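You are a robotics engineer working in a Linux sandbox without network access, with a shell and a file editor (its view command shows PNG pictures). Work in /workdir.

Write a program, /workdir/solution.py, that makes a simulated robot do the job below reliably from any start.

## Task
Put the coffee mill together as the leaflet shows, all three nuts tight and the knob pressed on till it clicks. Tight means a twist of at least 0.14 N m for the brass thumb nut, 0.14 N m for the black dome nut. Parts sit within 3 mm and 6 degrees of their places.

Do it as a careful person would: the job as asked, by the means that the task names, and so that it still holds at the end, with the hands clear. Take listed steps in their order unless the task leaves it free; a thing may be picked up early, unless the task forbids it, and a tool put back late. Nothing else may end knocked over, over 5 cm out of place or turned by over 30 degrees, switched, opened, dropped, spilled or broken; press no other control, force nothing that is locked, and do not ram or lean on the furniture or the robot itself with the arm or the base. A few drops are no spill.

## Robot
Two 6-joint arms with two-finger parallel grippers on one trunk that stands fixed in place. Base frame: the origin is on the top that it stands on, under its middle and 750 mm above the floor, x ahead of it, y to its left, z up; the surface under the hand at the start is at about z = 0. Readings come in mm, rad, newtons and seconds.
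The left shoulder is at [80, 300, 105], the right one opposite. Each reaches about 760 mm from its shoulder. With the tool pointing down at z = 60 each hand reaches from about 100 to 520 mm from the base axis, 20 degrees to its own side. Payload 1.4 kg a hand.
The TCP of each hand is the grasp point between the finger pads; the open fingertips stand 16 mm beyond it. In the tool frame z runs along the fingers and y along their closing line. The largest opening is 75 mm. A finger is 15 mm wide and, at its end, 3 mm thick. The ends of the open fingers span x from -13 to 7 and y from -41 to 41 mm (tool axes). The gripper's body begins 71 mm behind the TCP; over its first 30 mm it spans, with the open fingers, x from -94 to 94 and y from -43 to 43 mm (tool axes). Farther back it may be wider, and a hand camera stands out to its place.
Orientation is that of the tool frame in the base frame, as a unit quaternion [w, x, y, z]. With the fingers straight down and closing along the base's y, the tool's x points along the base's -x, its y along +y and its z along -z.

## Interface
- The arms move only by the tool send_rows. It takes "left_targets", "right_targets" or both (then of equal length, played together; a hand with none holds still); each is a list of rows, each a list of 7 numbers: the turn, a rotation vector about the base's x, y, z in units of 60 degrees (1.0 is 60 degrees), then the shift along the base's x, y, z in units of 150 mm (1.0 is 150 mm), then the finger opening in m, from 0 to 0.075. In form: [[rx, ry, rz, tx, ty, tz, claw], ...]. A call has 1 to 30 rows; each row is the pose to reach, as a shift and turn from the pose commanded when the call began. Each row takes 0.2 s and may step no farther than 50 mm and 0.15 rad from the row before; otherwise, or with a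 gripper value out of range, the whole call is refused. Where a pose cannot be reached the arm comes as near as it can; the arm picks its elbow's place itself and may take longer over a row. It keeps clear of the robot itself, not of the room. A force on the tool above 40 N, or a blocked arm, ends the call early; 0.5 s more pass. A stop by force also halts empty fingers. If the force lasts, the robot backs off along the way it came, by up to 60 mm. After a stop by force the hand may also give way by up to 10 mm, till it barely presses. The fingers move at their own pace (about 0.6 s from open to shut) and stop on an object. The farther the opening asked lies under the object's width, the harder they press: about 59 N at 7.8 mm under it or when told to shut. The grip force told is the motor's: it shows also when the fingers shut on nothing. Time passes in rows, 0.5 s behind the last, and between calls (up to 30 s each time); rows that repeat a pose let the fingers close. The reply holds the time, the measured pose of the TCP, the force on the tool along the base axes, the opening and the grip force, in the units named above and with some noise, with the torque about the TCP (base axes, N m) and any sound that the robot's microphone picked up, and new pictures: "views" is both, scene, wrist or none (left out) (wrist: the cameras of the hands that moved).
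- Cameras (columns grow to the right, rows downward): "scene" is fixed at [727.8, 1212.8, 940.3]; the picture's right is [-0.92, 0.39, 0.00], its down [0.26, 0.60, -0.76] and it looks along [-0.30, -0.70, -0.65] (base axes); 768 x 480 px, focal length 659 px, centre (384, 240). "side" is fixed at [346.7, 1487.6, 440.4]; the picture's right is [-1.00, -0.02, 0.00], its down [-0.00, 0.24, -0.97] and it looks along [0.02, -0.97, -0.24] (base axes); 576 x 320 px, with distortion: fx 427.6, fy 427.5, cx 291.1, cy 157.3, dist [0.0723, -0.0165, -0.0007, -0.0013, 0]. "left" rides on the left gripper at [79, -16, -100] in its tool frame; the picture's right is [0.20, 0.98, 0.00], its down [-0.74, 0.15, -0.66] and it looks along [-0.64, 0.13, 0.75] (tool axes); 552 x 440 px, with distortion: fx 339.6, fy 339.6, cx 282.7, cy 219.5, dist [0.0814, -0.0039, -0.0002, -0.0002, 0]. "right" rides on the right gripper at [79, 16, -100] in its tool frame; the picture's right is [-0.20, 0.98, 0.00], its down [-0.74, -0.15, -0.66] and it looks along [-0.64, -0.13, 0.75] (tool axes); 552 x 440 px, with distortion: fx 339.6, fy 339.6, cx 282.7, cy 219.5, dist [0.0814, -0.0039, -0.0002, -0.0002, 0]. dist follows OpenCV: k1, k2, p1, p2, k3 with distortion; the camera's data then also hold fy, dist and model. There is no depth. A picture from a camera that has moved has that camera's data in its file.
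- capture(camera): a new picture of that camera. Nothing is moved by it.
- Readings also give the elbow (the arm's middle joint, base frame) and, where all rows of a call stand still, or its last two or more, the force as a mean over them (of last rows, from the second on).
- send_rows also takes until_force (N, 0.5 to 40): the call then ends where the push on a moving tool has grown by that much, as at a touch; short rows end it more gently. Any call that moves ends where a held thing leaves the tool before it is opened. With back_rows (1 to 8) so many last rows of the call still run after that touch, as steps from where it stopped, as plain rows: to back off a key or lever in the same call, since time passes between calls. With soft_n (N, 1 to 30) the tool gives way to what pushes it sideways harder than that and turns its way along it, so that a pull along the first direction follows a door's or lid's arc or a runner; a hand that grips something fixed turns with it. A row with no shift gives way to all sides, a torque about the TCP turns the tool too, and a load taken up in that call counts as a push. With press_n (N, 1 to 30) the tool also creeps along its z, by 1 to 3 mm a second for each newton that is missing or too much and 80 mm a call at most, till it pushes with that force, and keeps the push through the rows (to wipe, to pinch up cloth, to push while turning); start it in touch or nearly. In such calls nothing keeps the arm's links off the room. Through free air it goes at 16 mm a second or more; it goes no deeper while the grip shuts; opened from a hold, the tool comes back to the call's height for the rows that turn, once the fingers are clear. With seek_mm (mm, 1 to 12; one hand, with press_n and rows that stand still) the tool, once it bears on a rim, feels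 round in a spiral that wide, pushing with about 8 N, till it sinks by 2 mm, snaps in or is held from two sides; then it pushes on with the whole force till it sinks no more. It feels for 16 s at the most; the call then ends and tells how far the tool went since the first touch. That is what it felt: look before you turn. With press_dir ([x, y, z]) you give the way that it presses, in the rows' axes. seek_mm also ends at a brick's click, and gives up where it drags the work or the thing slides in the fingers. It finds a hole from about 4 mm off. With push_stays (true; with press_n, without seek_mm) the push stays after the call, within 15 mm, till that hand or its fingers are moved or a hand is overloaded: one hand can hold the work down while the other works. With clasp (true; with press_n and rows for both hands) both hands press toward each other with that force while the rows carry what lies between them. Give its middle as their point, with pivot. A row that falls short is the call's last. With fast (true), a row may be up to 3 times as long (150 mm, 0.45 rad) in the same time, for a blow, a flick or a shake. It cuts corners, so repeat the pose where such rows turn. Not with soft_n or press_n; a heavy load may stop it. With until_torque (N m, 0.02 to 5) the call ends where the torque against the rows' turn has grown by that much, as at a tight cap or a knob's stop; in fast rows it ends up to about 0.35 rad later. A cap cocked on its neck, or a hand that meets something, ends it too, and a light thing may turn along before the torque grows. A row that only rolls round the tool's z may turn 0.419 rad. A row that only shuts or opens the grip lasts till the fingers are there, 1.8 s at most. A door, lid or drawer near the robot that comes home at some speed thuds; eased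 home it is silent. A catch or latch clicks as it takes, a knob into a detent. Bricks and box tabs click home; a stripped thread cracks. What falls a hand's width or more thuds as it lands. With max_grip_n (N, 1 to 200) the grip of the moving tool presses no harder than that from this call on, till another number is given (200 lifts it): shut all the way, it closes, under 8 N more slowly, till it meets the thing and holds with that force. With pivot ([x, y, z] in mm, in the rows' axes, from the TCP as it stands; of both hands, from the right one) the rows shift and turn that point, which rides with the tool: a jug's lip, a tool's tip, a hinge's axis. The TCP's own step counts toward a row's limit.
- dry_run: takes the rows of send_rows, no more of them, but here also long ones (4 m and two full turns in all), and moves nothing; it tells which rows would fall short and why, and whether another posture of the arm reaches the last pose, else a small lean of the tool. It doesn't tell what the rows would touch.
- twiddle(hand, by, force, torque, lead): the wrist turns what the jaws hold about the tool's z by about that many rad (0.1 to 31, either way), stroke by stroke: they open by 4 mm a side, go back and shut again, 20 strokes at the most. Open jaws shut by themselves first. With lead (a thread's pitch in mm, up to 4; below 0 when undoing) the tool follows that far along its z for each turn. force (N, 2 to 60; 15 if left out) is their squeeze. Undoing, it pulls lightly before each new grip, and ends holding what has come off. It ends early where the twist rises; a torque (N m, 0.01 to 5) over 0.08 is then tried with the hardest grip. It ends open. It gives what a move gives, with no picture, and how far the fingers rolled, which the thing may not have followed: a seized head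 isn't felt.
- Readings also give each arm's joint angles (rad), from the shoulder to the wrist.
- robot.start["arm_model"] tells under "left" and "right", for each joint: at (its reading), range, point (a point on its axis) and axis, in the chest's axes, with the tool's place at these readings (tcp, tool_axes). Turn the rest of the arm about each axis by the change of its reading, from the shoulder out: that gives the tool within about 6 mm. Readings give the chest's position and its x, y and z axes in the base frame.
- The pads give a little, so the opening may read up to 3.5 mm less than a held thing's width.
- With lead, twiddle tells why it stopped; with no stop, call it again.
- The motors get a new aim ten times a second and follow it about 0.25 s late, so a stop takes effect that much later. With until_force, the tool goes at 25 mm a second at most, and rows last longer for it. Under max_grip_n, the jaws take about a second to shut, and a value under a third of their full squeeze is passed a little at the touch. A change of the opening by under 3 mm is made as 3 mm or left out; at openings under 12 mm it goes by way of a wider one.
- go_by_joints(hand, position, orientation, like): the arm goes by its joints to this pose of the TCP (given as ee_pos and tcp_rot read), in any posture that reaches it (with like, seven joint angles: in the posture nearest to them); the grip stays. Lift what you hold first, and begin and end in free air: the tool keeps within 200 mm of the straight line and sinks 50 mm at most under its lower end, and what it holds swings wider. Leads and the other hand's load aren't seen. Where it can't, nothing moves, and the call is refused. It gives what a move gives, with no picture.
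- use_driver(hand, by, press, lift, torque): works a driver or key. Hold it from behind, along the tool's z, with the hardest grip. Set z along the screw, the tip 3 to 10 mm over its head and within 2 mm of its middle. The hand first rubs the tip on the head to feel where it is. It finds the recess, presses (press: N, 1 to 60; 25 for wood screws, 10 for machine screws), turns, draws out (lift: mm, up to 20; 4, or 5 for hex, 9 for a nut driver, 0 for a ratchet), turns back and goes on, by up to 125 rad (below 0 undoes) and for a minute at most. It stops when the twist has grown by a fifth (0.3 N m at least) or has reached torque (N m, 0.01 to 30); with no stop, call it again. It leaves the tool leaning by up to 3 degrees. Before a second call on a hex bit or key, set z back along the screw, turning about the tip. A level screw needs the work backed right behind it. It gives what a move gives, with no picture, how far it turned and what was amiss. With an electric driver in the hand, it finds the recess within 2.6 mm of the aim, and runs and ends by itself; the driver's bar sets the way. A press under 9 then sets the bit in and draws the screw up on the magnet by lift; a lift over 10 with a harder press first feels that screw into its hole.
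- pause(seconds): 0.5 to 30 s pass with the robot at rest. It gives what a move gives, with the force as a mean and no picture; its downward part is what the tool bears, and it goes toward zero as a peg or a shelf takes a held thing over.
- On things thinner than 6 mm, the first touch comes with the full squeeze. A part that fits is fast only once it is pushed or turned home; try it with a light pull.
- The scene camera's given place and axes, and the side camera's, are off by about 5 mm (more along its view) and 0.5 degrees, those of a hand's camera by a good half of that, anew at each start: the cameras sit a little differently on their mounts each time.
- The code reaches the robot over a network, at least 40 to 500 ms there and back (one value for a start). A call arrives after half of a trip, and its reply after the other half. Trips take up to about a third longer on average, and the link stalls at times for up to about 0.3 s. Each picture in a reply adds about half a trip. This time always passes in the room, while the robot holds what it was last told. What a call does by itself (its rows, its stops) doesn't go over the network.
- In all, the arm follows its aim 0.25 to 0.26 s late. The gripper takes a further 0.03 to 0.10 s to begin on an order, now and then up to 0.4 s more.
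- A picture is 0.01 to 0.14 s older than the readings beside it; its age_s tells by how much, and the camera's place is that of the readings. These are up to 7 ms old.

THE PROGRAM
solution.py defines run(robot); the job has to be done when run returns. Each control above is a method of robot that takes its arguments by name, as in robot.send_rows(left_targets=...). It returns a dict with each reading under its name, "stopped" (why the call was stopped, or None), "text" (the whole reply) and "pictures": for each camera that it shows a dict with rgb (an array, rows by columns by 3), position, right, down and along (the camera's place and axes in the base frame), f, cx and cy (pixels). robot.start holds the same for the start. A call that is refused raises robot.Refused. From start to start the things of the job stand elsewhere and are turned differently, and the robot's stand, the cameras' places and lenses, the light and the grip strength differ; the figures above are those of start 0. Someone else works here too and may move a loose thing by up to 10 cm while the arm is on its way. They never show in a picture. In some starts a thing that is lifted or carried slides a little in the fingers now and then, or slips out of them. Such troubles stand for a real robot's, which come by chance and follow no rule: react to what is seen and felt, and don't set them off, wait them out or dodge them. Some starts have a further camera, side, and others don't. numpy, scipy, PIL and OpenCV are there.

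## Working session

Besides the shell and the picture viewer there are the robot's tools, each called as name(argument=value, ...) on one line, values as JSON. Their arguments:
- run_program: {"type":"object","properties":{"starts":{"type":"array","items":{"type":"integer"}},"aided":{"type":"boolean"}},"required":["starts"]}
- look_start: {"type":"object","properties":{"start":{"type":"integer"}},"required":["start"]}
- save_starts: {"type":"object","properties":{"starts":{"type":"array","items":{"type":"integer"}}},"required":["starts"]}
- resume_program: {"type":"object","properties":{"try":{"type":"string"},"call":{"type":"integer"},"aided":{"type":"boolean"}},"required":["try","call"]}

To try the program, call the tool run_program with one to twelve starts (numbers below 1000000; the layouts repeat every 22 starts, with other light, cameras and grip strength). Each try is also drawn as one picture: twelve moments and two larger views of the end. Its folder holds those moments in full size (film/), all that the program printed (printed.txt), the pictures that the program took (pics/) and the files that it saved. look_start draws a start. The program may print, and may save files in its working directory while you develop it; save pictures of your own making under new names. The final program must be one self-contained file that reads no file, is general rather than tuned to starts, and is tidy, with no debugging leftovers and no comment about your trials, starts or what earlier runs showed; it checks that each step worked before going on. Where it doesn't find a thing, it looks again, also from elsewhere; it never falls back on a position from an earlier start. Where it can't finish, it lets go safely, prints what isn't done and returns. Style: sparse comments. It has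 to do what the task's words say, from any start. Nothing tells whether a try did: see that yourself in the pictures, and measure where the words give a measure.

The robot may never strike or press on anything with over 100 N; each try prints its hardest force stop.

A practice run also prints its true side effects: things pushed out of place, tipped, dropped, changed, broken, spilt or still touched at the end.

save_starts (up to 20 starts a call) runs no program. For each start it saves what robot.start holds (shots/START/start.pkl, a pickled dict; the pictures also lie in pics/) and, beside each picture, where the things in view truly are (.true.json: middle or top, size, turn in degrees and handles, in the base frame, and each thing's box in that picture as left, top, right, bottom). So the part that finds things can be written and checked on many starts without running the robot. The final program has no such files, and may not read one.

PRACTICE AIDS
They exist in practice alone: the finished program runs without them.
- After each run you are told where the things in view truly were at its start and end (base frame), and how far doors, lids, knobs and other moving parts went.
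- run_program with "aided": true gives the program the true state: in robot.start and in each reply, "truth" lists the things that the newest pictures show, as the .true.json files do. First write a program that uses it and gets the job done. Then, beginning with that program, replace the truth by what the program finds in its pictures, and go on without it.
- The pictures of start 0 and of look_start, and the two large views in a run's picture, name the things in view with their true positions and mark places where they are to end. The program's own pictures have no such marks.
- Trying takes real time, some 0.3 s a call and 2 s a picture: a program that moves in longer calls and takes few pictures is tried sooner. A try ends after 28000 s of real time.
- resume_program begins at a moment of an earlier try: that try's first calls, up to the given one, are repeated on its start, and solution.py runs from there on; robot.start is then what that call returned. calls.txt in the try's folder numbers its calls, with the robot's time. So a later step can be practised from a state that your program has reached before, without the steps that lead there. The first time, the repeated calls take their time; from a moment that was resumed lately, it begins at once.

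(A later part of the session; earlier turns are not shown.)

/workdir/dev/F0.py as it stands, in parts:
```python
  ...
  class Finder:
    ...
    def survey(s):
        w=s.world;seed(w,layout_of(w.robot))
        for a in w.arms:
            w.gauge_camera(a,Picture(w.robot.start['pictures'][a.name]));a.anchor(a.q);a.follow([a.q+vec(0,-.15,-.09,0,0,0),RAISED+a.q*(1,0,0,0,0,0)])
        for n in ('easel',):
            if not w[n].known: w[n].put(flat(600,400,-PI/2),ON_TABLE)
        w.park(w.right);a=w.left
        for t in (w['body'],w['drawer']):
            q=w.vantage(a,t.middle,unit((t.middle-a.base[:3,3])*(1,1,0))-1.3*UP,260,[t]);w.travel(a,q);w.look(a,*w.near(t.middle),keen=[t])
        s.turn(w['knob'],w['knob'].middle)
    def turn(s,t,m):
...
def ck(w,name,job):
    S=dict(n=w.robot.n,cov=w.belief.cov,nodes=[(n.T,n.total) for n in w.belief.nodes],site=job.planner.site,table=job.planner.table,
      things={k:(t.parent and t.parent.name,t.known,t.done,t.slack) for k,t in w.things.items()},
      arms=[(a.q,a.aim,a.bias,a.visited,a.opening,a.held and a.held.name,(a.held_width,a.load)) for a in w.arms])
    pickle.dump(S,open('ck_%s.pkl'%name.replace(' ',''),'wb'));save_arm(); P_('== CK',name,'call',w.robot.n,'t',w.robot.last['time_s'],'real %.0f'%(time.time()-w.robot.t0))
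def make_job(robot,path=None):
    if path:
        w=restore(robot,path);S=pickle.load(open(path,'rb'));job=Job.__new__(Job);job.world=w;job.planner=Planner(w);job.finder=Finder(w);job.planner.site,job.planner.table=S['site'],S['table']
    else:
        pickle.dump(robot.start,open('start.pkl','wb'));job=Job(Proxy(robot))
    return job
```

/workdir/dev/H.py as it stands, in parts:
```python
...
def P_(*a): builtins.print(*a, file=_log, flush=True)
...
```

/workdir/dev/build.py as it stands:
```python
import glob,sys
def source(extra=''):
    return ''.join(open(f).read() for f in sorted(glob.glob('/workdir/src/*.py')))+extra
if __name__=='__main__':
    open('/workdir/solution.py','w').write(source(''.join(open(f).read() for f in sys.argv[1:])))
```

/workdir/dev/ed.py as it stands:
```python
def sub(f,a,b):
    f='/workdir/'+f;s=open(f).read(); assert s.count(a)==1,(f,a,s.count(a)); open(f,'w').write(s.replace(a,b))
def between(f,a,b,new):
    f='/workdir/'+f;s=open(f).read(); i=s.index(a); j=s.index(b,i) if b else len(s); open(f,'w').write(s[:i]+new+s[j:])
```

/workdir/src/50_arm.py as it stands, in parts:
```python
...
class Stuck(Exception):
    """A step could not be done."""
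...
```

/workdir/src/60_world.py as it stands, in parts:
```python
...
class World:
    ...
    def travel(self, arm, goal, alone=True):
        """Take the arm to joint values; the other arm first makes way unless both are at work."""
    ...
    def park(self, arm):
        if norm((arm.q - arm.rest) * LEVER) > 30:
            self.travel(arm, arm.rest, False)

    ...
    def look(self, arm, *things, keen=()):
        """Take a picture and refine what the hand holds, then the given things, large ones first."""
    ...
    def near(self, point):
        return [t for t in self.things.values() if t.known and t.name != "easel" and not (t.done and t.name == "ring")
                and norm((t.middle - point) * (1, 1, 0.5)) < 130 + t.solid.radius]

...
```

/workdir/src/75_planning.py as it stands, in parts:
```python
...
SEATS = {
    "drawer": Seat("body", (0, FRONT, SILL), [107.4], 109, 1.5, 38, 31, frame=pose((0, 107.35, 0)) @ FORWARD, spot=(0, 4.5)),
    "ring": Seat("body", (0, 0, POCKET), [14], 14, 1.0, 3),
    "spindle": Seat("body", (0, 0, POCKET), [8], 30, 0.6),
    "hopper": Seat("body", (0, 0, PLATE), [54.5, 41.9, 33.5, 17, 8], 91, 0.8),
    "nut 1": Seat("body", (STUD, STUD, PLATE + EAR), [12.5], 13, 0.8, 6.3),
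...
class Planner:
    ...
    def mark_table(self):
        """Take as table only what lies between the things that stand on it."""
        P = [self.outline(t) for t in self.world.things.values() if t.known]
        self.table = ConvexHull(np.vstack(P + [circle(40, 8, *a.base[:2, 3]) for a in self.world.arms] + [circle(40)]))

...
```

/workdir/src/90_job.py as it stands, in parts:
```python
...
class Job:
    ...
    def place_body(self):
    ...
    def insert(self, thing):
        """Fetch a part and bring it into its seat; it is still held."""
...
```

```bash
cd /workdir && cut -c1-210 runs/024_start7/log.txt | head -120
```

```text
   see#7 body s0.68 p0.66 inn [ 1.2 14.3 -7.5  4.5 -0.   0.4] 
   see#9 drawer s0.71 p0.95 inn [ 7.8  0.2  3.2 -0.7  0.9  0.2] 
   see#11 knob s0.69 p1.00 inn [-8.2  1.9  1.7  0.9  0.3 -0. ] 
knob 0.686466396677763 -105.0 [74.0]
== CK survey call 11 t 22.8 real 34
  choose_site (True, '239/10/74', '260/-6/165')
   see#14 body s0.73 p0.49 inn [ 0.8 -2.5 -0.1 -0.2  0.  -0.3] 
   see#16 body s0.75 p0.51 inn [ 0.3 -0.2 -0.1 -0.   0.1  0.2] 
   see#18 body s0.76 p0.52 inn [ 0.  -0.1  0.2  0.1 -0.2  0.2] 
   see#22 body s0.71 p0.52 inn [ 0.2 -0.3 -0.1 -0.  -0.2  0.4] 
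   truth body [290.0, 343.0, 88.0] 75.0 1 [39.0, 137.0] est-true [ 0.3 -0.7  0.6] yaw 75.1 tilt 1.2
  take (True, 'body', 29.7, 'call', 22, 't', 52.5, None)
   see#24 body s0.69 p0.52 inn [ 0.1  0.1  0.   0.2 -0.1  0.1] 
   see#30 body s0.69 p0.45 inn [ 0.7  0.4 -0.  -0.2  0.1  0. ] 
   truth body [314.0, 274.0, 47.0] 165.0 0 [0.0, 93.0] est-true [-0.5  0.5 -0.5] yaw 165.0 tilt 0.0
  put ('body', array([ 5.4, -1.2, -0. , -0. ,  0. , -0. ]), None)
== CK body call 30 t 68.8 real 87
  to_seat drawer left w8 lean6 q[ 1.43 -0.08  2.21  0.99  0.12  0.71]
   see#35 drawer s0.69 p0.64 inn [-0.6 -1.3 -0.8  0.5  0.2 -0.1] 
   see#37 drawer s0.64 p0.64 inn [-0.  -0.   0.1 -0.4  0.3  0.2] 
   see#39 drawer s0.65 p0.62 inn [-0.7  1.8 -0.7 -0.   0.5 -0. ] MOVED
   see#45 drawer s0.69 p0.57 inn [-0.3 -0.3  0.2 -0.   0.2  0.1] 
   truth drawer [126.0, 547.0, 65.0] -57.0 0 [43.0, 87.0] est-true [ 1.9 -0.4 -0.5] yaw -56.7 tilt 0.5
  take (True, 'drawer', 9.2, 'call', 45, 't', 86.7, None)
   see#47 drawer s0.65 p0.57 inn [ 0.3 -0.3  0.6 -0.  -0.3 -0.1] 
   see#47 body FAILED p0.00
   see#47 body FAILED p0.00
   see#48 drawer s0.66 p0.58 inn [ 0.3 -0.2  0.4  0.  -0.2 -0.1] 
   see#48 body FAILED p0.00
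   see#48 body FAILED p0.00
   see#50 drawer s0.68 p0.57 inn [ 0.2 -0.1  0.1  0.3 -0.1 -0.2] 
   see#50 body s0.71 p0.34 inn [-2.6  0.   1.8  0.1  0.9 -0. ] 
   see#53 drawer s0.69 p0.58 inn [ 0.2 -0.   0.3 -0.2 -0.1  0.1] 
   see#53 body FAILED p0.00
   see#55 drawer s0.68 p0.58 inn [ 0.2  0.   0.2 -0.1 -0.1  0.1] 
   see#55 body FAILED p0.00
  sink 98.4 [ 0.6  1.4 97.4  0.4  0.2  0.4] F[ 2.   1.6 -0.6]
  sink 38.0 [ 0.7  2.2 37.1  0.2 -0.   0.1] F[-0.1  0.3 -0.2]
   see#65 body s0.81 p0.15 inn [ 0.6 -0.3 -1.8 -0.5 -0.3 -0. ] 
   see#65 drawer s0.62 p0.42 inn [ 0.3 -0.6  1.2 -0.6  0.   0.4] 
   see#68 body s0.84 p0.13 inn [ 1.1  0.6  0.7  0.3 -0.2 -0. ] 
   see#68 drawer s0.69 p0.37 inn [-1.6  0.3 -1.  -0.7  1.4  0.2] 
   see#74 body s0.80 p0.22 inn [-0.6  0.9  0.1  0.4 -0.1  0.1] 
   see#74 drawer s0.74 p0.22 inn [ 0.1 -2.2  1.1 -1.3 -0.3  0.2] 
   see#75 body s0.80 p0.22 inn [-0.3  0.6 -0.1  0.3 -0.1  0.1] 
   see#75 drawer s0.71 p0.26 inn [-0.5  0.1 -1.1 -0.1 -0.7  0.1] 
   truth drawer [322.0, 301.0, 31.0] 165.0 0 [10.0, 52.0] est-true [ 0.2 -0.1 -1.5] yaw 165.3 tilt 1.4
  seated (True, 'drawer', array([-0.53, -2.01,  0.04]), 'tilt 1.4', None)
== CK drawer call 75 t 134.0 real 164
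```

```bash
cd /workdir && python - <<'E'
import sys;sys.path.insert(0,'dev')
from ed import *
sub('dev/F0.py',"260,[t]);w.travel(a,q);w.look(a,*w.near(t.middle),keen=[t])","260,[t])\n            if q is not None: w.travel(a,q);w.look(a,*w.near(t.middle),keen=[t])")
E
cat > dev/x10.py <<'E'
def run(robot):
    import traceback
    job=make_job(robot,globals().get('RESUME'));w=job.world
    steps={"drawer": job.fit_drawer, "nut": job.fit_nut, "dome": job.fit_nut, "knob": job.fit_knob}
    try:
        if not w['body'].known: job.finder.survey();job.planner.mark_table();ck(w,'survey',job)
        if not w['body'].done: job.place_body();ck(w,'body',job)
        for name in SEATS:
            t=w[name]
            if t.done: continue
            steps.get(t.kind,job.fit)(t);ck(w,name,job)
            if not t.done: raise Stuck(name+' not done')
        for a in w.arms: w.park(a)
        print('DONE')
    except Stuck as e: P_(traceback.format_exc());print('STUCK',e)
E
python dev/build.py dev/H.py dev/F0.py dev/x10.py
```

```text
(no output)
```

run_program(starts=[0,3,4,7,10,16], aided=true)

```text
start 0: the program ran to its end; ended at 191 s after 93 calls; force stops 0; side effects: none; picture: runs/025_start0/film.png
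truly, at the start (base frame, mm): coffee mill body middle [452.0, 196.0, 47.0], turned -42.0 degrees; grounds drawer middle [291.0, 322.0, 21.0], turned -68.0 degrees; burr spindle middle [188.0, 161.0, 63.0], turned -154.0 degrees; copper hopper middle [549.0, 561.0, 23.0], turned 9.0 degrees; hopper lid middle [96.0, -66.0, 7.0], turned -33.0 degrees; grind wheel middle [256.0, -2.0, 5.0], turned 45.0 degrees; steel crank middle [309.0, 98.0, 12.0], turned 171.0 degrees; brass thumb nut middle [690.0, 477.0, 8.0], turned -57.0 degrees; brass thumb nut middle [535.0, 265.0, 8.0], turned 50.0 degrees; black dome nut middle [209.0, 67.0, 10.0], turned 104.0 degrees; crank knob middle [470.0, 364.0, 13.0], turned 75.0 degrees; spindle block middle [188.0, 161.0, 7.0], turned -154.0 degrees; leaflet middle [609.0, 32.0, 133.0], turned -130.0 degrees
truly, at the end (base frame, mm): coffee mill body middle [452.0, 196.0, 47.0], turned -42.0 degrees; grounds drawer middle [434.0, 174.0, 31.0], turned -42.0 degrees; burr spindle middle [188.0, 161.0, 63.0], turned -154.0 degrees; copper hopper middle [549.0, 561.0, 23.0], turned 9.0 degrees; hopper lid middle [96.0, -66.0, 7.0], turned -33.0 degrees; grind wheel middle [256.0, -2.0, 5.0], turned 45.0 degrees; steel crank middle [294.0, 457.0, 12.0], turned -150.0 degrees; brass thumb nut middle [690.0, 477.0, 8.0], turned -57.0 degrees; brass thumb nut middle [535.0, 265.0, 8.0], turned 50.0 degrees; black dome nut middle [209.0, 67.0, 10.0], turned 104.0 degrees; crank knob middle [470.0, 364.0, 13.0], turned 75.0 degrees; spindle block middle [188.0, 161.0, 7.0], turned -154.0 degrees; leaflet middle [609.0, 32.0, 133.0], turned -130.0 degrees
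STUCK no free way for the left arm

start 3: the program ran to its end; ended at 98 s after 50 calls; force stops 0; side effects: none; picture: runs/025_start3/film.png
truly, at the start (base frame, mm): coffee mill body middle [282.0, 364.0, 47.0], turned -11.0 degrees; grounds drawer middle [365.0, 145.0, 21.0], turned 54.0 degrees; ring burr middle [201.0, 138.0, 11.0], turned -145.0 degrees; burr spindle middle [115.0, 86.0, 63.0], turned -163.0 degrees; copper hopper middle [411.0, 560.0, 23.0], turned 111.0 degrees; hopper lid middle [-94.0, 75.0, 7.0], turned 134.0 degrees; grind wheel middle [311.0, 24.0, 5.0], turned -104.0 degrees; steel crank middle [242.0, -61.0, 12.0], turned -135.0 degrees; brass thumb nut middle [454.0, 394.0, 8.0], turned 147.0 degrees; brass thumb nut middle [226.0, 228.0, 8.0], turned -44.0 degrees; black dome nut middle [37.0, 132.0, 10.0], turned 118.0 degrees; crank knob middle [593.0, 490.0, 13.0], turned -92.0 degrees; leaflet middle [458.0, -35.0, 133.0], turned -136.0 degrees; spindle block middle [115.0, 86.0, 7.0], turned -163.0 degrees
truly, at the end (base frame, mm): coffee mill body middle [337.0, 327.0, 47.0], turned 15.0 degrees; grounds drawer middle [381.0, 195.0, 21.0], turned 12.0 degrees; ring burr middle [201.0, 138.0, 11.0], turned -145.0 degrees; burr spindle middle [115.0, 86.0, 63.0], turned -163.0 degrees; copper hopper middle [411.0, 560.0, 23.0], turned 111.0 degrees; hopper lid middle [-94.0, 75.0, 7.0], turned 134.0 degrees; grind wheel middle [311.0, 24.0, 5.0], turned -104.0 degrees; steel crank middle [242.0, -61.0, 12.0], turned -135.0 degrees; brass thumb nut middle [226.0, 228.0, 8.0], turned -44.0 degrees; black dome nut middle [37.0, 132.0, 10.0], turned 118.0 degrees; crank knob middle [593.0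, 490.0, 13.0], turned -92.0 degrees; leaflet middle [458.0, -35.0, 133.0], turned -136.0 degrees; spindle block middle [115.0, 86.0, 7.0], turned -163.0 degrees
STUCK the drawer slipped out of the fingers

start 4: the program ran to its end; ended at 144 s after 65 calls; force stops 0; side effects: mill drawer is still touched; picture: runs/025_start4/film.png
truly, at the start (base frame, mm): coffee mill body middle [224.0, 349.0, 47.0], turned -79.0 degrees; grounds drawer middle [164.0, 546.0, 21.0], turned 91.0 degrees; ring burr middle [-6.0, 101.0, 11.0], turned -131.0 degrees; burr spindle middle [144.0, 178.0, 63.0], turned -94.0 degrees; copper hopper middle [241.0, 719.0, 23.0], turned 14.0 degrees; hopper lid middle [362.0, 5.0, 7.0], turned -62.0 degrees; grind wheel middle [384.0, 114.0, 5.0], turned 79.0 degrees; steel crank middle [237.0, 106.0, 12.0], turned -178.0 degrees; brass thumb nut middle [360.0, 541.0, 8.0], turned -50.0 degrees; brass thumb nut middle [439.0, 595.0, 8.0], turned -44.0 degrees; black dome nut middle [359.0, 242.0, 10.0], turned 169.0 degrees; crank knob middle [474.0, 520.0, 13.0], turned 11.0 degrees; ring shelf middle [341.0, -320.0, 6.0], turned -90.0 degrees; leaflet middle [549.0, 258.0, 133.0], turned -95.0 degrees; wooden pillar middle [176.0, -330.0, 60.0], turned -90.0 degrees; ring shelf middle [218.0, -215.0, 6.0], turned -90.0 degrees
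truly, at the end (base frame, mm): coffee mill body middle [183.0, -37.0, 47.0], turned 61.0 degrees; grounds drawer middle [304.0, -107.0, 76.0], turned 60.0 degrees; ring burr middle [-6.0, 101.0, 11.0], turned -131.0 degrees; burr spindle middle [144.0, 178.0, 63.0], turned -94.0 degrees; copper hopper middle [241.0, 719.0, 23.0], turned 14.0 degrees; hopper lid middle [362.0, 5.0, 7.0], turned -62.0 degrees; grind wheel middle [384.0, 114.0, 5.0], turned 79.0 degrees; steel crank middle [237.0, 106.0, 12.0], turned -178.0 degrees; brass thumb nut middle [360.0, 541.0, 8.0], turned -50.0 degrees; brass thumb nut middle [439.0, 595.0, 8.0], turned -44.0 degrees; black dome nut middle [359.0, 242.0, 10.0], turned 169.0 degrees; crank knob middle [474.0, 520.0, 13.0], turned 11.0 degrees; ring shelf middle [218.0, -215.0, 6.0], turned -90.0 degrees; ring shelf middle [341.0, -320.0, 6.0], turned -90.0 degrees; wooden pillar middle [176.0, -330.0, 60.0], turned -90.0 degrees; wooden pillar middle [176.0, -380.0, 60.0], turned -90.0 degrees
STUCK no free way for the left arm

start 7: the program ran to its end; ended at 901 s after 494 calls; force stops 0; side effects: mill crank is still touched; picture: runs/025_start7/film.png
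truly, at the start (base frame, mm): coffee mill body middle [295.0, 343.0, 47.0], turned 75.0 degrees; grounds drawer middle [126.0, 547.0, 21.0], turned -57.0 degrees; ring burr middle [307.0, 132.0, 11.0], turned -87.0 degrees; burr spindle middle [130.0, 155.0, 63.0], turned -102.0 degrees; copper hopper middle [95.0, 775.0, 23.0], turned 45.0 degrees; hopper lid middle [198.0, -95.0, 7.0], turned -35.0 degrees; grind wheel middle [168.0, 31.0, 5.0], turned 66.0 degrees; steel crank middle [369.0, 10.0, 12.0], turned -161.0 degrees; brass thumb nut middle [343.0, 512.0, 8.0], turned -96.0 degrees; brass thumb nut middle [297.0, 560.0, 8.0], turned -168.0 degrees; black dome nut middle [242.0, 138.0, 10.0], turned 58.0 degrees; crank knob middle [303.0, 789.0, 13.0], turned 74.0 degrees; leaflet middle [523.0, 281.0, 133.0], turned -94.0 degrees; ring shelf middle [341.0, -370.0, 6.0], turned -90.0 degrees; wooden pillar middle [228.0, -380.0, 60.0], turned -90.0 degrees; wooden pillar middle [228.0, -430.0, 60.0], turned -90.0 degrees
truly, at the end (base frame, mm): coffee mill body middle [313.0, 273.0, 47.0], turned 165.0 degrees; grounds drawer middle [321.0, 300.0, 31.0], turned 165.0 degrees; ring burr middle [313.0, 274.0, 73.0], turned -15.0 degrees; burr spindle middle [314.0, 274.0, 111.0], turned -17.0 degrees; copper hopper middle [314.0, 274.0, 99.0], turned -15.0 degrees; hopper lid middle [315.0, 274.0, 129.0], turned 25.0 degrees; grind wheel middle [315.0, 274.0, 141.0], turned 131.0 degrees; steel crank middle [280.0, 258.0, 185.0], turned -155.0 degrees; brass thumb nut middle [251.0, 237.0, 89.0], turned -170.0 degrees; brass thumb nut middle [376.0, 310.0, 89.0], turned 136.0 degrees; black dome nut middle [242.0, 138.0, 10.0], turned 58.0 degrees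; crank knob middle [303.0, 789.0, 13.0], turned 74.0 degrees; leaflet middle [523.0, 281.0, 133.0], turned -94.0 degrees; spindle block middle [130.0, 155.0, 7.0], turned -102.0 degrees; wooden pillar middle [228.0, -430.0, 60.0], turned -90.0 degrees; wooden pillar middle [228.0, -380.0, 60.0], turned -90.0 degrees
STUCK the crank does not go in

start 10: the program ran to its end; ended at 365 s after 237 calls; force stops 0; side effects: none; picture: runs/025_start10/film.png
truly, at the start (base frame, mm): coffee mill body middle [387.0, 111.0, 47.0], turned -130.0 degrees; grounds drawer middle [319.0, 387.0, 21.0], turned -17.0 degrees; ring burr middle [285.0, 17.0, 11.0], turned 50.0 degrees; burr spindle middle [151.0, 80.0, 63.0], turned -120.0 degrees; copper hopper middle [485.0, 572.0, 23.0], turned -174.0 degrees; hopper lid middle [112.0, -145.0, 7.0], turned 75.0 degrees; grind wheel middle [92.0, -5.0, 5.0], turned 137.0 degrees; steel crank middle [280.0, 209.0, 12.0], turned -131.0 degrees; brass thumb nut middle [511.0, 424.0, 8.0], turned 83.0 degrees; brass thumb nut middle [708.0, 454.0, 8.0], turned 92.0 degrees; black dome nut middle [-77.0, -48.0, 10.0], turned 24.0 degrees; crank knob middle [511.0, 248.0, 13.0], turned 113.0 degrees; spindle block middle [151.0, 80.0, 7.0], turned -120.0 degrees; leaflet middle [558.0, -34.0, 133.0], turned -132.0 degrees; ring shelf middle [-92.0, -361.0, 6.0], turned -135.0 degrees; ring shelf middle [-104.0, -200.0, 6.0], turned -135.0 degrees
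truly, at the end (base frame, mm): coffee mill body middle [387.0, 111.0, 47.0], turned -130.0 degrees; grounds drawer middle [366.0, 129.0, 31.0], turned -130.0 degrees; ring burr middle [285.0, 17.0, 11.0], turned 50.0 degrees; burr spindle middle [151.0, 80.0, 63.0], turned -120.0 degrees; copper hopper middle [485.0, 572.0, 23.0], turned -174.0 degrees; hopper lid middle [112.0, -145.0, 7.0], turned 75.0 degrees; grind wheel middle [92.0, -5.0, 5.0], turned 137.0 degrees; steel crank middle [444.0, 312.0, 12.0], turned -150.0 degrees; brass thumb nut middle [511.0, 424.0, 8.0], turned 83.0 degrees; brass thumb nut middle [708.0, 454.0, 8.0], turned 92.0 degrees; black dome nut middle [-77.0, -48.0, 10.0], turned 24.0 degrees; crank knob middle [511.0, 248.0, 13.0], turned 113.0 degrees; spindle block middle [151.0, 80.0, 7.0], turned -120.0 degrees; leaflet middle [558.0, -34.0, 133.0], turned -132.0 degrees
STUCK the ring could not be taken

start 16: the program ran to its end; ended at 704 s after 288 calls; force stops 0; side effects: none; picture: runs/025_start16/film.png
truly, at the start (base frame, mm): coffee mill body middle [381.0, 154.0, 47.0], turned 3.0 degrees; grounds drawer middle [208.0, 355.0, 21.0], turned 70.0 degrees; ring burr middle [151.0, -32.0, 11.0], turned 94.0 degrees; burr spindle middle [161.0, 174.0, 63.0], turned -146.0 degrees; copper hopper middle [450.0, 548.0, 23.0], turned -180.0 degrees; hopper lid middle [107.0, -145.0, 7.0], turned 38.0 degrees; grind wheel middle [24.0, 139.0, 5.0], turned 6.0 degrees; steel crank middle [216.0, 56.0, 12.0], turned -63.0 degrees; brass thumb nut middle [414.0, 302.0, 8.0], turned -122.0 degrees; brass thumb nut middle [668.0, 327.0, 8.0], turned -3.0 degrees; black dome nut middle [99.0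, 53.0, 10.0], turned 51.0 degrees; crank knob middle [369.0, 369.0, 13.0], turned -130.0 degrees; spindle block middle [161.0, 174.0, 7.0], turned -146.0 degrees; leaflet middle [499.0, -77.0, 133.0], turned -132.0 degrees; ring shelf middle [-92.0, -361.0, 6.0], turned -135.0 degrees
truly, at the end (base frame, mm): coffee mill body middle [376.0, 173.0, 47.0], turned -16.0 degrees; grounds drawer middle [369.0, 146.0, 31.0], turned -16.0 degrees; ring burr middle [375.0, 172.0, 73.0], turned 164.0 degrees; burr spindle middle [375.0, 172.0, 111.0], turned -104.0 degrees; copper hopper middle [375.0, 172.0, 99.0], turned 163.0 degrees; hopper lid middle [107.0, -145.0, 7.0], turned 38.0 degrees; grind wheel middle [24.0, 139.0, 5.0], turned 6.0 degrees; steel crank middle [216.0, 56.0, 12.0], turned -63.0 degrees; brass thumb nut middle [313.0, 138.0, 89.0], turned -58.0 degrees; black dome nut middle [99.0, 53.0, 10.0], turned 51.0 degrees; crank knob middle [369.0, 369.0, 13.0], turned -130.0 degrees; spindle block middle [160.0, 174.0, 7.0], turned -146.0 degrees; leaflet middle [499.0, -77.0, 133.0], turned -132.0 degrees
STUCK nut 2 not done
```

```bash
cd /workdir && for s in 0 3 4; do echo "=== $s"; grep -v "^   see" runs/025_start$s/log.txt | cut -c1-190 | tail -22; done
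```

```text
=== 0
  File "solution.py", line 2287, in run
    steps.get(t.kind,job.fit)(t);ck(w,name,job)
    ~~~~~~~~~~~~~~~~~~~~~~~~~^^^
  File "solution.py", line 2025, in fit
    move, fitting = self.insert(thing)
                    ~~~~~~~~~~~^^^^^^^
  File "solution.py", line 1998, in insert
    move = self.fetch(thing)
  File "solution.py", line 1955, in fetch
    if move and self.take(move):
                ~~~~~~~~~^^^^^^
  File "solution.py", line 2211, in g
    r=f(s,*a,**k)
  File "solution.py", line 1892, in take
    world.travel(arm, arm.solve(lifted(was @ G, rise), 0))
    ~~~~~~~~~~~~^^^^^^^^^^^^^^^^^^^^^^^^^^^^^^^^^^^^^^^^^^
  File "solution.py", line 1126, in travel
    way = self.route(arm, goal)
  File "solution.py", line 1117, in route
    raise Stuck(f"no free way for the {arm.name} arm")
<run_path>.Stuck: no free way for the left arm

=== 3
           ~~~~~~~~~~~~~^^
  File "solution.py", line 1777, in lower
    arm.line(self.tool_at(seat.clear + 10))
    ~~~~~~~~^^^^^^^^^^^^^^^^^^^^^^^^^^^^^^^
  File "solution.py", line 910, in line
    return self.follow(path, pace, **options)
           ~~~~~~~~~~~^^^^^^^^^^^^^^^^^^^^^^^
  File "solution.py", line 892, in follow
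    return self.play(aims, pace, **options)
           ~~~~~~~~~^^^^^^^^^^^^^^^^^^^^^^^
  File "solution.py", line 883, in play
    return all(self.send(rows[k:k + 30], **options) for k in range(0, len(rows), 30))
  File "solution.py", line 883, in <genexpr>
    return all(self.send(rows[k:k + 30], **options) for k in range(0, len(rows), 30))
               ~~~~~~~~~^^^^^^^^^^^^^^^^^^^^^^^^^^^
  File "solution.py", line 2200, in send
    q0,a0=self.q,self.aim;ok=send0(self,aims,*a,**k);ARM.append((self.robot.n,self.name,q0,a0,np.array(aims),self.q,ok,self.held and self.held.name,self.force,k));return ok
                             ~~~~~^^^^^^^^^^^^^^^^^^
  File "solution.py", line 851, in send
    raise Slipped(f"the {self.held.name} slipped out of the fingers")
<run_path>.Slipped: the drawer slipped out of the fingers

=== 4
    ~~~~~~~~~~~~~~~~~~~~~~~~~^^^
  File "solution.py", line 2032, in fit_drawer
    move, fitting = self.insert(drawer)
                    ~~~~~~~~~~~^^^^^^^^
  File "solution.py", line 2000, in insert
    if not fitting.lower():
           ~~~~~~~~~~~~~^^
  File "solution.py", line 1775, in lower
    self.world.watch(arm, self.parent, True)
    ~~~~~~~~~~~~~~~~^^^^^^^^^^^^^^^^^^^^^^^^
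  File "solution.py", line 1217, in watch
    if surely and not any(fits.get(t) for t in mill) and not self.check(arm, self["body"]):
                                                             ~~~~~~~~~~^^^^^^^^^^^^^^^^^^^
  File "solution.py", line 1228, in check
    self.travel(arm, q, False)
    ~~~~~~~~~~~^^^^^^^^^^^^^^^
  File "solution.py", line 1126, in travel
    way = self.route(arm, goal)
  File "solution.py", line 1117, in route
    raise Stuck(f"no free way for the {arm.name} arm")
<run_path>.Stuck: no free way for the left arm
```

```bash
cd /workdir && cat > dev/lg.sh <<'E'
#!/bin/bash
# lg.sh run start n [all]
f=runs/$(printf %03d $1)_start$2/log.txt
if [ -n "$4" ]; then sed '/^Traceback/,$d' $f; else sed '/^Traceback/,$d' $f | grep -v "^   see.* s0"; fi | cut -c1-200 | tail -${3:-20}
sed -n '/^Traceback/,$p' $f | grep -E "^  File|Stuck|Error|Slipped" | sed -E 's/.*in //' | grep -v "^g$" | tr '\n' ' '; echo
E
chmod +x dev/lg.sh; for s in 0 3 4; do echo "=== $s"; dev/lg.sh 25 $s 14; done
```

```text
=== 0
   see#62 body FAILED p0.06
   see#62 body FAILED p0.06
   see#63 drawer FAILED p0.71
   see#63 drawer FAILED p0.71
   see#63 body FAILED p0.06
   see#63 body FAILED p0.06
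   see#68 body FAILED p0.07
   see#70 body FAILED p0.08
  sink 98.4 [ 0.4  3.5 97.5  0.1 -0.1 -0.1] F[ 1.2 -1.8 -0.2]
  sink 38.0 [-0.8  3.2 38.2 -0.1 -0.1 -0.1] F[-5.2  2.1 -2. ]
   truth drawer [434.0, 174.0, 31.0] -42.0 0 [10.0, 52.0] est-true [-0.1  0.6 -0.9] yaw -41.9 tilt 1.1
  seated (True, 'drawer', array([ 0.77, -1.21,  0.28]), 'tilt 0.9', None)
== CK drawer call 90 t 183.9 real 219
  to_seat ring left w42 lean18 q[-1.94 -0.45  2.54  0.8   0.17  0.78]
run fit insert fetch take travel route     raise Stuck(f"no free way for the {arm.name} arm") <run_path>.Stuck: no free way for the left arm 
=== 3
  choose_site (True, '230/15/-11', '280/6/14')
   truth body [279.0, 363.0, 88.0] -11.0 1 [39.0, 136.0] est-true [1.  1.2 0.7] yaw -10.8 tilt 0.8
  take (True, 'body', 29.6, 'call', 22, 't', 54.4, None)
   truth body [337.0, 327.0, 47.0] 15.0 0 [0.0, 93.0] est-true [ 0.   1.8 -0.5] yaw 15.1 tilt 0.0
  put ('body', array([-1.5, -1. , -0. ,  0. ,  0. ,  0.1]), None)
== CK body call 30 t 70.1 real 91
  to_seat drawer left w8 lean6 q[-0.43  0.46  1.55  1.09  0.09  1.37]
   truth drawer [364.0, 146.0, 61.0] 54.0 0 [39.0, 82.0] est-true [0.2 0.9 0. ] yaw 53.7 tilt 0.1
  take (True, 'drawer', 9.0, 'call', 42, 't', 84.6, None)
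   see#44 body FAILED p0.05
   see#44 body FAILED p0.05
   see#45 body FAILED p0.05
   see#45 body FAILED p0.05
  #49 send t98 n6 l [387.4, 144.9, 59.3] F [0.8, -0.1, 2.3] T [0.0, 0.07, -0.01] w 0.0 43.2 stopped in row 6 (left hand): the held thing left the tool; the commanded pose is now the measured one stopp
run fit_drawer insert lower line follow play <genexpr> send send     raise Slipped(f"the {self.held.name} slipped out of the fingers") <run_path>.Slipped: the drawer slipped out of the fingers 
=== 4
  to_spot drawer left w8 lean6 q[1.08 0.17 1.92 0.95 0.06 0.58] to 241/-29/14 tilt0
   truth drawer [163.0, 547.0, 64.0] 91.0 0 [43.0, 86.0] est-true [1.4 0.1 0.1] yaw 90.7 tilt 0.2
  take (True, 'drawer', 9.0, 'call', 42, 't', 105.0, None)
   see#44 crank FAILED p0.19
   see#50 crank FAILED p0.20
   truth drawer [262.0, 219.0, 21.0] 15.0 0 [0.0, 42.0] est-true [-1.1 -1.4 -0.2] yaw 14.9 tilt 0.1
  put ('drawer', array([ 0.9, -0.8,  0. , -0.1, -0. , -0.1]), None)
  to_seat drawer left w8 lean18 q[-0.29  0.32  1.86  1.23 -0.19  0.6 ]
   truth drawer [263.0, 218.0, 63.0] 15.0 0 [42.0, 85.0] est-true [-0.4 -0.8  0.4] yaw 14.8 tilt 0.2
  take (True, 'drawer', 9.2, 'call', 62, 't', 136.2, None)
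   see#64 body FAILED p0.08
   see#64 body FAILED p0.08
   see#65 body FAILED p0.08
   see#65 body FAILED p0.08
run fit_drawer insert lower watch check travel route     raise Stuck(f"no free way for the {arm.name} arm") <run_path>.Stuck: no free way for the left arm 
```

```bash
cd /workdir && cat dev/mont.py; ls runs/025_start3/o runs/025_start3/film | tr '\n' ' '; grep -n "#4[0-9]" runs/025_start3/log.txt | cut -c1-400 | tail -5; sed -n '40,52p' runs/025_start3/calls.txt | cut -c1-200
```

```text
import sys,cv2,numpy as np
def mont(files,out,cols=2,w=768,h=480,label=True):
    ims=[]
    for f in files:
        im=cv2.imread(f) if isinstance(f,str) else f
        s=min(w/im.shape[1],h/im.shape[0])
        im=cv2.resize(im,None,fx=s,fy=s,interpolation=cv2.INTER_AREA if s<1 else cv2.INTER_CUBIC)
        c=np.zeros((h,w,3),np.uint8); c[:im.shape[0],:im.shape[1]]=im[:h,:w]
        if label and isinstance(f,str): cv2.putText(c,f[-40:],(3,14),0,0.45,(0,255,255),1)
        ims.append(c)
    while len(ims)%cols: ims.append(np.zeros((h,w,3),np.uint8))
    cv2.imwrite(out,np.vstack([np.hstack(ims[i:i+cols]) for i in range(0,len(ims),cols)]))
if __name__=='__main__':
    mont(sys.argv[5:],sys.argv[1],int(sys.argv[2]),int(sys.argv[3]),int(sys.argv[4]))
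runs/025_start3/film: 00_0s.png 01_6s.png 02_22s.png 03_32s.png 04_37s.png 05_50s.png 06_64s.png 07_70s.png 08_76s.png 09_82s.png 10_96s.png 11_98s.png  runs/025_start3/o: 0007.jpg 0009.jpg 0011.jpg 0014.jpg 0016.jpg 0018.jpg 0022.jpg 0024.jpg 0030.jpg 0035.jpg 0037.jpg 0039.jpg 0042.jpg 0044.jpg 0045.jpg 0047.jpg 32:   see#45 body FAILED p0.05
33:   see#45 body FAILED p0.05
34:   see#47 drawer s0.70 p0.66 inn [-0.1  0.3 -0.1  0.1  0.  -0.2] 
35:   see#47 body s0.68 p0.41 inn [ 1.6  0.4 -0.7  0.2 -0.2 -0.7] 
36:  #49 send t98 n6 l [387.4, 144.9, 59.3] F [0.8, -0.1, 2.3] T [0.0, 0.07, -0.01] w 0.0 43.2 stopped in row 6 (left hand): the held thing left the tool; the commanded pose is now the measured one stopped in row 6 (left hand): the held thing left the tool; the commanded pose is now the measured one
40 82.4 s send_rows
41 84.6 s send_rows
42 84.7 s capture
43 87.0 s send_rows
44 87.1 s capture
45 87.7 s capture
46 91.6 s send_rows
47 91.7 s capture
48 95.6 s send_rows
49 97.5 s send_rows
50 98.3 s go_by_joints
```

```bash
cd /workdir && R=runs/025_start3; python dev/mont.py /tmp/m.png 2 640 480 $R/o/0042.jpg $R/o/0044.jpg $R/film/10_96s.png $R/film/11_98s.png
```

```text
(no output)
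```

View /tmp/m.png

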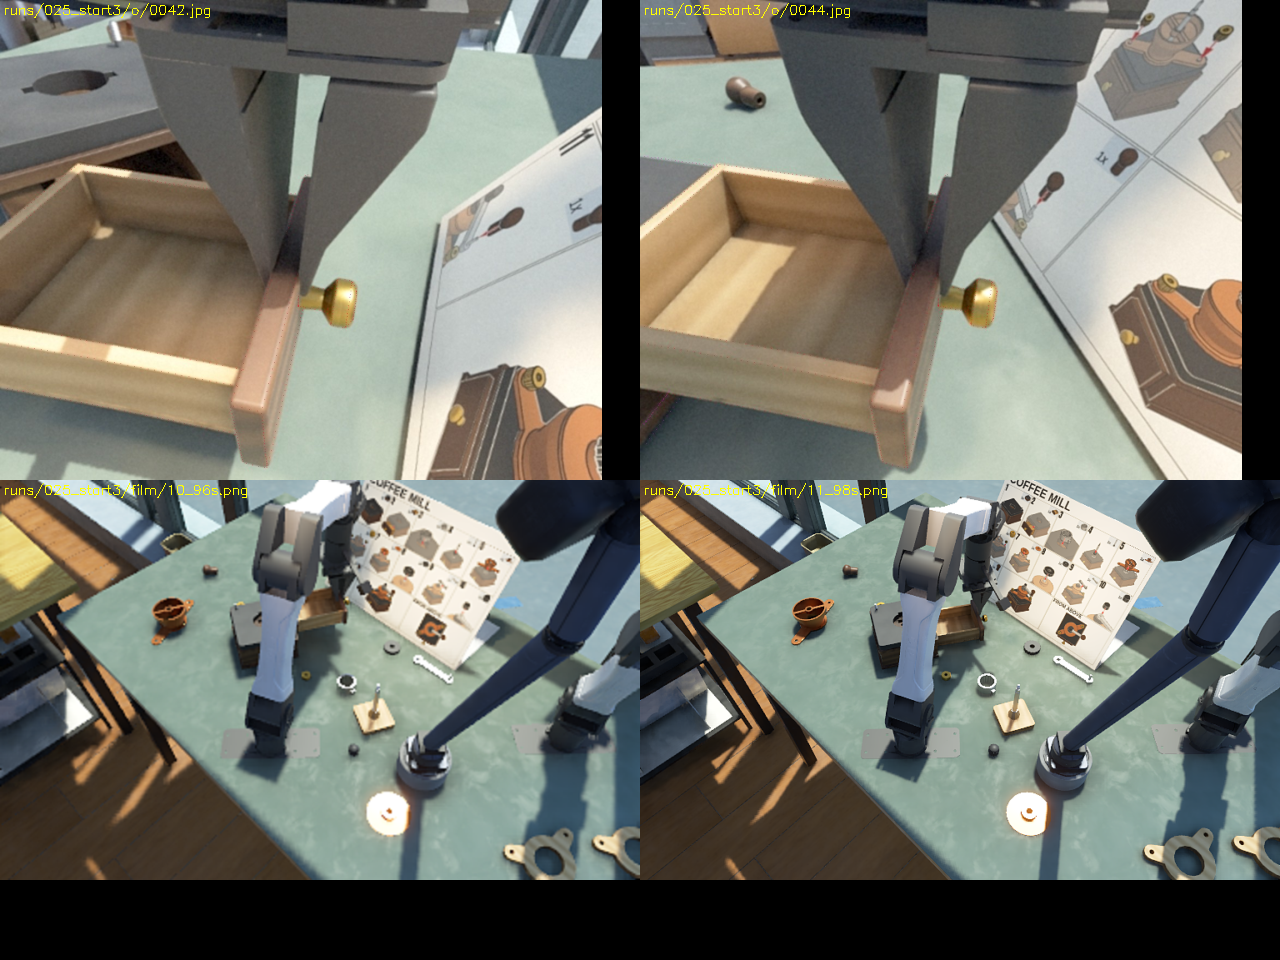

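```bash
cd /workdir && echo "=== 10"; dev/lg.sh 25 10 14 all;  echo "=== 16"; dev/lg.sh 25 16 200 | sed -n '/CK drawer/,$p' | cut -c1-150
```

```text
=== 10
   see#216 drawer FAILED p0.03
   see#216 ring s0.79 p1.00 inn [ 0.4  0.3 -0.1 -0.1 -0.  -0. ] 
   see#218 ring s0.78 p1.00 inn [ 0.3  0.1  0.2 -0.1 -0.   0.1] 
   see#220 ring s0.80 p1.00 inn [ 0.9  0.1  0.5 -0.1 -0.   0.2] 
   truth ring [285.0, 17.0, 11.0] 50.0 0 [0.0, 22.0] est-true [-0.6 -0.3 -0.2] yaw 49.7 tilt 0.1
  take (False, 'ring', 62.3, 'call', 224, 't', 348.3, None)
  to_seat ring left w42 lean12 q[-0.9   0.37  1.74  0.83  0.06  0.2 ]
   see#229 body s0.76 p0.23 inn [-0.  -0.4  0.4 -0.1  0.   0.1] 
   see#229 drawer FAILED p0.02
   see#229 ring s0.78 p1.00 inn [-0.1 -0.1 -0.1 -0.1  0.  -0.2] 
   see#231 ring s0.78 p1.00 inn [ 0.3 -0.1 -0.3 -0.1 -0.   0.1] 
   see#233 ring s0.79 p1.00 inn [ 0.   0.1  0.1 -0.1  0.   0. ] 
   truth ring [285.0, 17.0, 11.0] 50.0 0 [0.0, 22.0] est-true [-0.6 -0.3 -0.2] yaw 49.7 tilt 0.2
  take (False, 'ring', 61.9, 'call', 237, 't', 364.4, None)
run fit insert fetch     raise Stuck(f"the {thing.name} could not be taken") <run_path>.Stuck: the ring could not be taken 
=== 16
== CK drawer call 77 t 137.7 real 179
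  to_seat ring left w42 lean12 q[-1.32  0.3   1.84  0.76 -0.05 -0.24]
   truth ring [150.0, -29.0, 52.0] 94.0 1 [40.0, 63.0] est-true [-0.1 -0.4 -0.4] yaw 94.2 tilt 0.8
  take (True, 'ring', 40.7, 'call', 92, 't', 157.6, None)
   see#94 drawer FAILED p0.10
   see#96 drawer FAILED p0.08
  sink 9.5 [-0.5  0.3 13.8  0.1  0.7 -0.2] F[2.8 0.  4.4]
   see#99 drawer FAILED p0.08
  peck (14, True, array([ 0.5, -0.1,  8.9,  0. ,  0. , -0.1]))
  sink -1.0 [ 0.3 -0.1  3.8  0.1  0.1 -0.1] F[ 2.7 -1.9  5.4]
   truth ring [376.0, 172.0, 73.0] 164.0 0 [62.0, 84.0] est-true [ 0.5 -1.1 -0.1] yaw 164.4 tilt 0.1
  seated (True, 'ring', array([-0.06, -0.28,  0.04]), 'tilt 0.1', None)
== CK ring call 106 t 174.9 real 226
  to_seat spindle left w10 lean18 q[-0.88 -0.57  2.39  1.02 -0.19 -0.66]
   see#111 drawer FAILED p0.04
   truth spindle [160.0, 174.0, 107.0] -146.0 0 [51.0, 164.0] est-true [ 0.3 -1.   0.2] yaw -148.6 tilt 0.7
  take (True, 'spindle', 9.0, 'call', 120, 't', 197.8, None)
   see#122 drawer FAILED p0.04
   see#124 drawer FAILED p0.02
  sink 3.5 [ 0.6  0.4  0.5 -0.3  0.1 -0.1] F[-2.9  2.2 -3. ]
  sink -4.0 [ 0.4  0.4 -0.8 -0.1 -0.   0. ] F[ 3.4 -0.6  3.8]
   see#130 drawer FAILED p0.03
   see#131 drawer FAILED p0.03
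   truth spindle [376.0, 172.0, 111.0] -103.0 0 [54.0, 167.0] est-true [ 1.  -0.1 -0.5] yaw -105.4 tilt 0.2
  seated (True, 'spindle', array([-0.16, -0.26, -0.04]), 'tilt 0.2', None)
== CK spindle call 131 t 212.3 real 274
  to_seat hopper left w19 lean24 q[ 0.61  0.52  1.45  0.78 -0.22 -0.63]
   truth hopper [447.0, 546.0, 58.0] -180.0 1 [33.0, 83.0] est-true [0.6 0.2 0.4] yaw -179.8 tilt 1.4
  take (True, 'hopper', 18.2, 'call', 145, 't', 231.0, None)
   see#147 body FAILED p0.04
   see#147 body FAILED p0.04
   see#149 body FAILED p0.10
   see#149 drawer FAILED p0.02
   see#149 spindle FAILED p0.33
  sink 50.0 [ 2.6 -0.5 45.6 -0.1 -1.1  0.1] F[ 1.3 -0.7  0.3]
  sink 37.4 [ 0.3  0.1 35.6  0.  -0.3  0.1] F[ 1.6 -0.2 -1. ]
  sink 29.0 [ 1.2  0.4 25.4 -0.2 -0.6  0.1] F[-1.2  1.8 -2.9]
   see#157 body FAILED p0.11
   see#157 drawer FAILED p0.04
   see#157 spindle FAILED p0.45
   see#157 ring FAILED p0.05
  sink 12.5 [ 0.3 -0.  11.  -0.1 -0.1  0. ] F[ 2.5 -0.9 -0.8]
  sink 3.5 [ 0.3  0.1  1.   0.  -0.1  0. ] F[ 1.4 -1.5 -0.2]
  sink -4.0 [-0.1 -0.   0.   0.1  0.1  0.1] F[ 2.8 -2.   3.6]
   see#164 body FAILED p0.08
   see#164 drawer FAILED p0.03
   see#164 spindle FAILED p0.64
   see#164 ring FAILED p0.10
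   see#165 body FAILED p0.08
   see#165 drawer FAILED p0.03
   see#165 spindle FAILED p0.65
   truth hopper [376.0, 172.0, 99.0] 164.0 0 [76.0, 122.0] est-true [ 1.2  0.1 -0.1] yaw 163.7 tilt 0.2
  seated (True, 'hopper', array([-0.09,  0.19,  0.  ]), 'tilt 0.2', None)
== CK hopper call 165 t 256.9 real 338
  to_seat nut 1 left w22 lean12 q[-0.    0.32  1.86  0.72 -0.01 -0.09]
   see#170 body FAILED p0.04
   see#170 hopper FAILED p0.01
   truth nut 1 [414.0, 301.0, 51.0] -122.0 0 [43.0, 59.0] est-true [0.5 0.1 0.3] yaw -122.2 tilt 0.3
  take (True, 'nut 1', 20.0, 'call', 180, 't', 274.7, None)
   see#182 body FAILED p0.07
   see#182 body FAILED p0.07
   see#182 spindle FAILED p0.54
   see#184 body FAILED p0.05
   see#184 hopper FAILED p0.19
   see#184 spindle FAILED p0.50
  sink 8.0 [-1.4  0.7  8.3  0.3  0.2  0.2] F[-0.2  0.4 -0.7]
  sink 2.2 [-1.   0.7  6.5  0.3  0.2  0.1] F[ 2.3 -0.1  3.3]
   see#192 body FAILED p0.06
   see#192 spindle FAILED p0.50
   see#195 spindle FAILED p0.67
   see#197 spindle FAILED p0.12
  stroke 119>-60 f0 tq -0.01 w33.4
  stroke 119>-60 f27 tq 0.07 w20.9
  stroke 119>-60 f27 tq 0.05 w20.9
  stroke 119>-60 f27 tq 0.04 w20.9
  stroke 119>-60 f27 tq 0.08 w20.9
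  stroke 119>-60 f27 tq 0.03 w20.9
  stroke 119>-60 f27 tq 0.12 w20.9
  stroke 119>-60 f27 tq 0.06 w20.9
  stroke 119>-60 f27 tq 0.06 w20.7
  stroke 119>-60 f27 tq 0.02 w20.7
  stroke 119>-60 f27 tq 0.01 w20.9
  stroke 119>-60 f27 tq 0.07 w20.7
  stroke 119>-60 f27 tq 0.07 w20.7
  stroke 119>-60 f27 tq 0.09 w20.0
  stroke 119>-60 f27 tq 0.06 w20.2
  stroke 119>-60 f27 tq 0.01 w20.2
  stroke 119>-60 f27 tq 0.00 w20.2
  stroke 119>-60 f27 tq 0.06 w20.2
  stroke 119>-60 f27 tq 0.08 w20.5
  stroke 119>-60 f27 tq 0.06 w20.5
  stroke 119>-60 f40 tq 0.19 w20.7
  stroke 119>-60 f40 tq 0.15 w20.7
  stroke 119>-60 f40 tq 0.19 w20.7
  tighten (True, 'nut 1', 'left', np.float64(-0.9902680687415704))
   see#224 spindle FAILED p0.77
   truth nut 1 [440.0, 208.0, 89.0] -158.0 0 [81.0, 96.0] est-true [ 0.4 -0.4 -1.1] yaw -15.4 tilt 0.4
  seated (True, 'nut 1', array([0.2 , 0.02, 0.06]), 'tilt 0.5', None)
== CK nut 1 call 224 t 472.7 real 846
  to_seat nut 2 left w22 lean36 q[ 0.05  0.97  0.89  0.62 -0.06 -0.15]
   truth nut 2 [667.0, 327.0, 53.0] -3.0 0 [45.0, 60.0] est-true [ 1.5 -0.5 -0.7] yaw -3.3 tilt 0.3
  take (True, 'nut 2', 20.7, 'call', 239, 't', 491.1, None)
   see#241 spindle FAILED p0.11
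   see#243 spindle FAILED p0.08
   see#243 nut 1 FAILED p0.06
  sink 8.0 [ 0.9  0.6  9.  -0.1 -0.4  0.3] F[ 0.6 -0.6  1.1]
  sink 2.2 [ 0.7  0.6  6.   0.  -0.4 -0. ] F[ 0.4 -0.6  3.8]
   see#249 drawer FAILED p0.13
   see#249 spindle FAILED p0.12
   see#252 nut 2 FAILED p1.00
   see#252 nut 2 FAILED p1.00
   see#254 spindle FAILED p0.12
  stroke 90>-52 f0 tq -0.02 w33.8
   see#256 nut 2 FAILED p1.00
  stroke 90>-52 f27 tq 0.04 w20.2
  stroke 90>-52 f27 tq 0.11 w20.0
  stroke 90>-52 f27 tq 0.11 w20.0
  stroke 90>-52 f27 tq 0.05 w20.0
  stroke 90>-52 f27 tq 0.06 w20.0
  stroke 90>-52 f27 tq 0.06 w20.0
  stroke 90>-52 f27 tq 0.02 w19.8
  stroke 90>-52 f27 tq 0.06 w19.8
  stroke 90>-52 f27 tq 0.01 w19.8
  stroke 90>-52 f27 tq 0.01 w19.8
  stroke 90>-52 f27 tq 0.03 w19.8
  stroke 90>-52 f27 tq 0.02 w19.8
  stroke 90>-52 f27 tq 0.05 w19.8
  stroke 90>-52 f27 tq 0.12 w19.8
  stroke 90>-52 f27 tq 0.08 w19.8
  stroke 90>-52 f27 tq 0.25 w19.8
  stroke 90>-52 f27 tq 0.03 w19.8
  stroke 90>-52 f27 tq -0.03 w20.0
  stroke 90>-52 f27 tq 0.02 w20.0
  stroke 90>-52 f27 tq 0.04 w20.0
  stroke 90>-52 f27 tq 0.04 w20.0
  stroke 90>-52 f27 tq 0.02 w20.0
  stroke 90>-52 f27 tq 0.02 w20.0
  stroke 90>-52 f40 tq 0.09 w20.5
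  stroke 90>-52 f40 tq 0.11 w20.5
  stroke 90>-52 f40 tq 0.11 w20.5
  stroke 90>-52 f40 tq 0.13 w20.5
  stroke 90>-52 f40 tq 0.12 w20.7
  tighten (False, 'nut 2', 'left', np.float64(-0.9135454576426009))
   see#287 body FAILED p0.11
   see#287 nut 2 FAILED p1.00
   see#287 nut 2 FAILED p1.00
   see#288 hopper FAILED p0.63
   see#288 drawer FAILED p0.01
   truth nut 2 [313.0, 138.0, 89.0] -58.0 0 [81.0, 96.0] est-true [ 0.3 -1.1 -1.2] yaw -15.8 tilt 0.0
  seated (False, 'nut 2', array([0., 0., 0.]), 'tilt 0.0', None)
== CK nut 2 call 288 t 702.3 real 1372
run     if not t.done: raise Stuck(name+' not done') <run_path>.Stuck: nut 2 not done 
```

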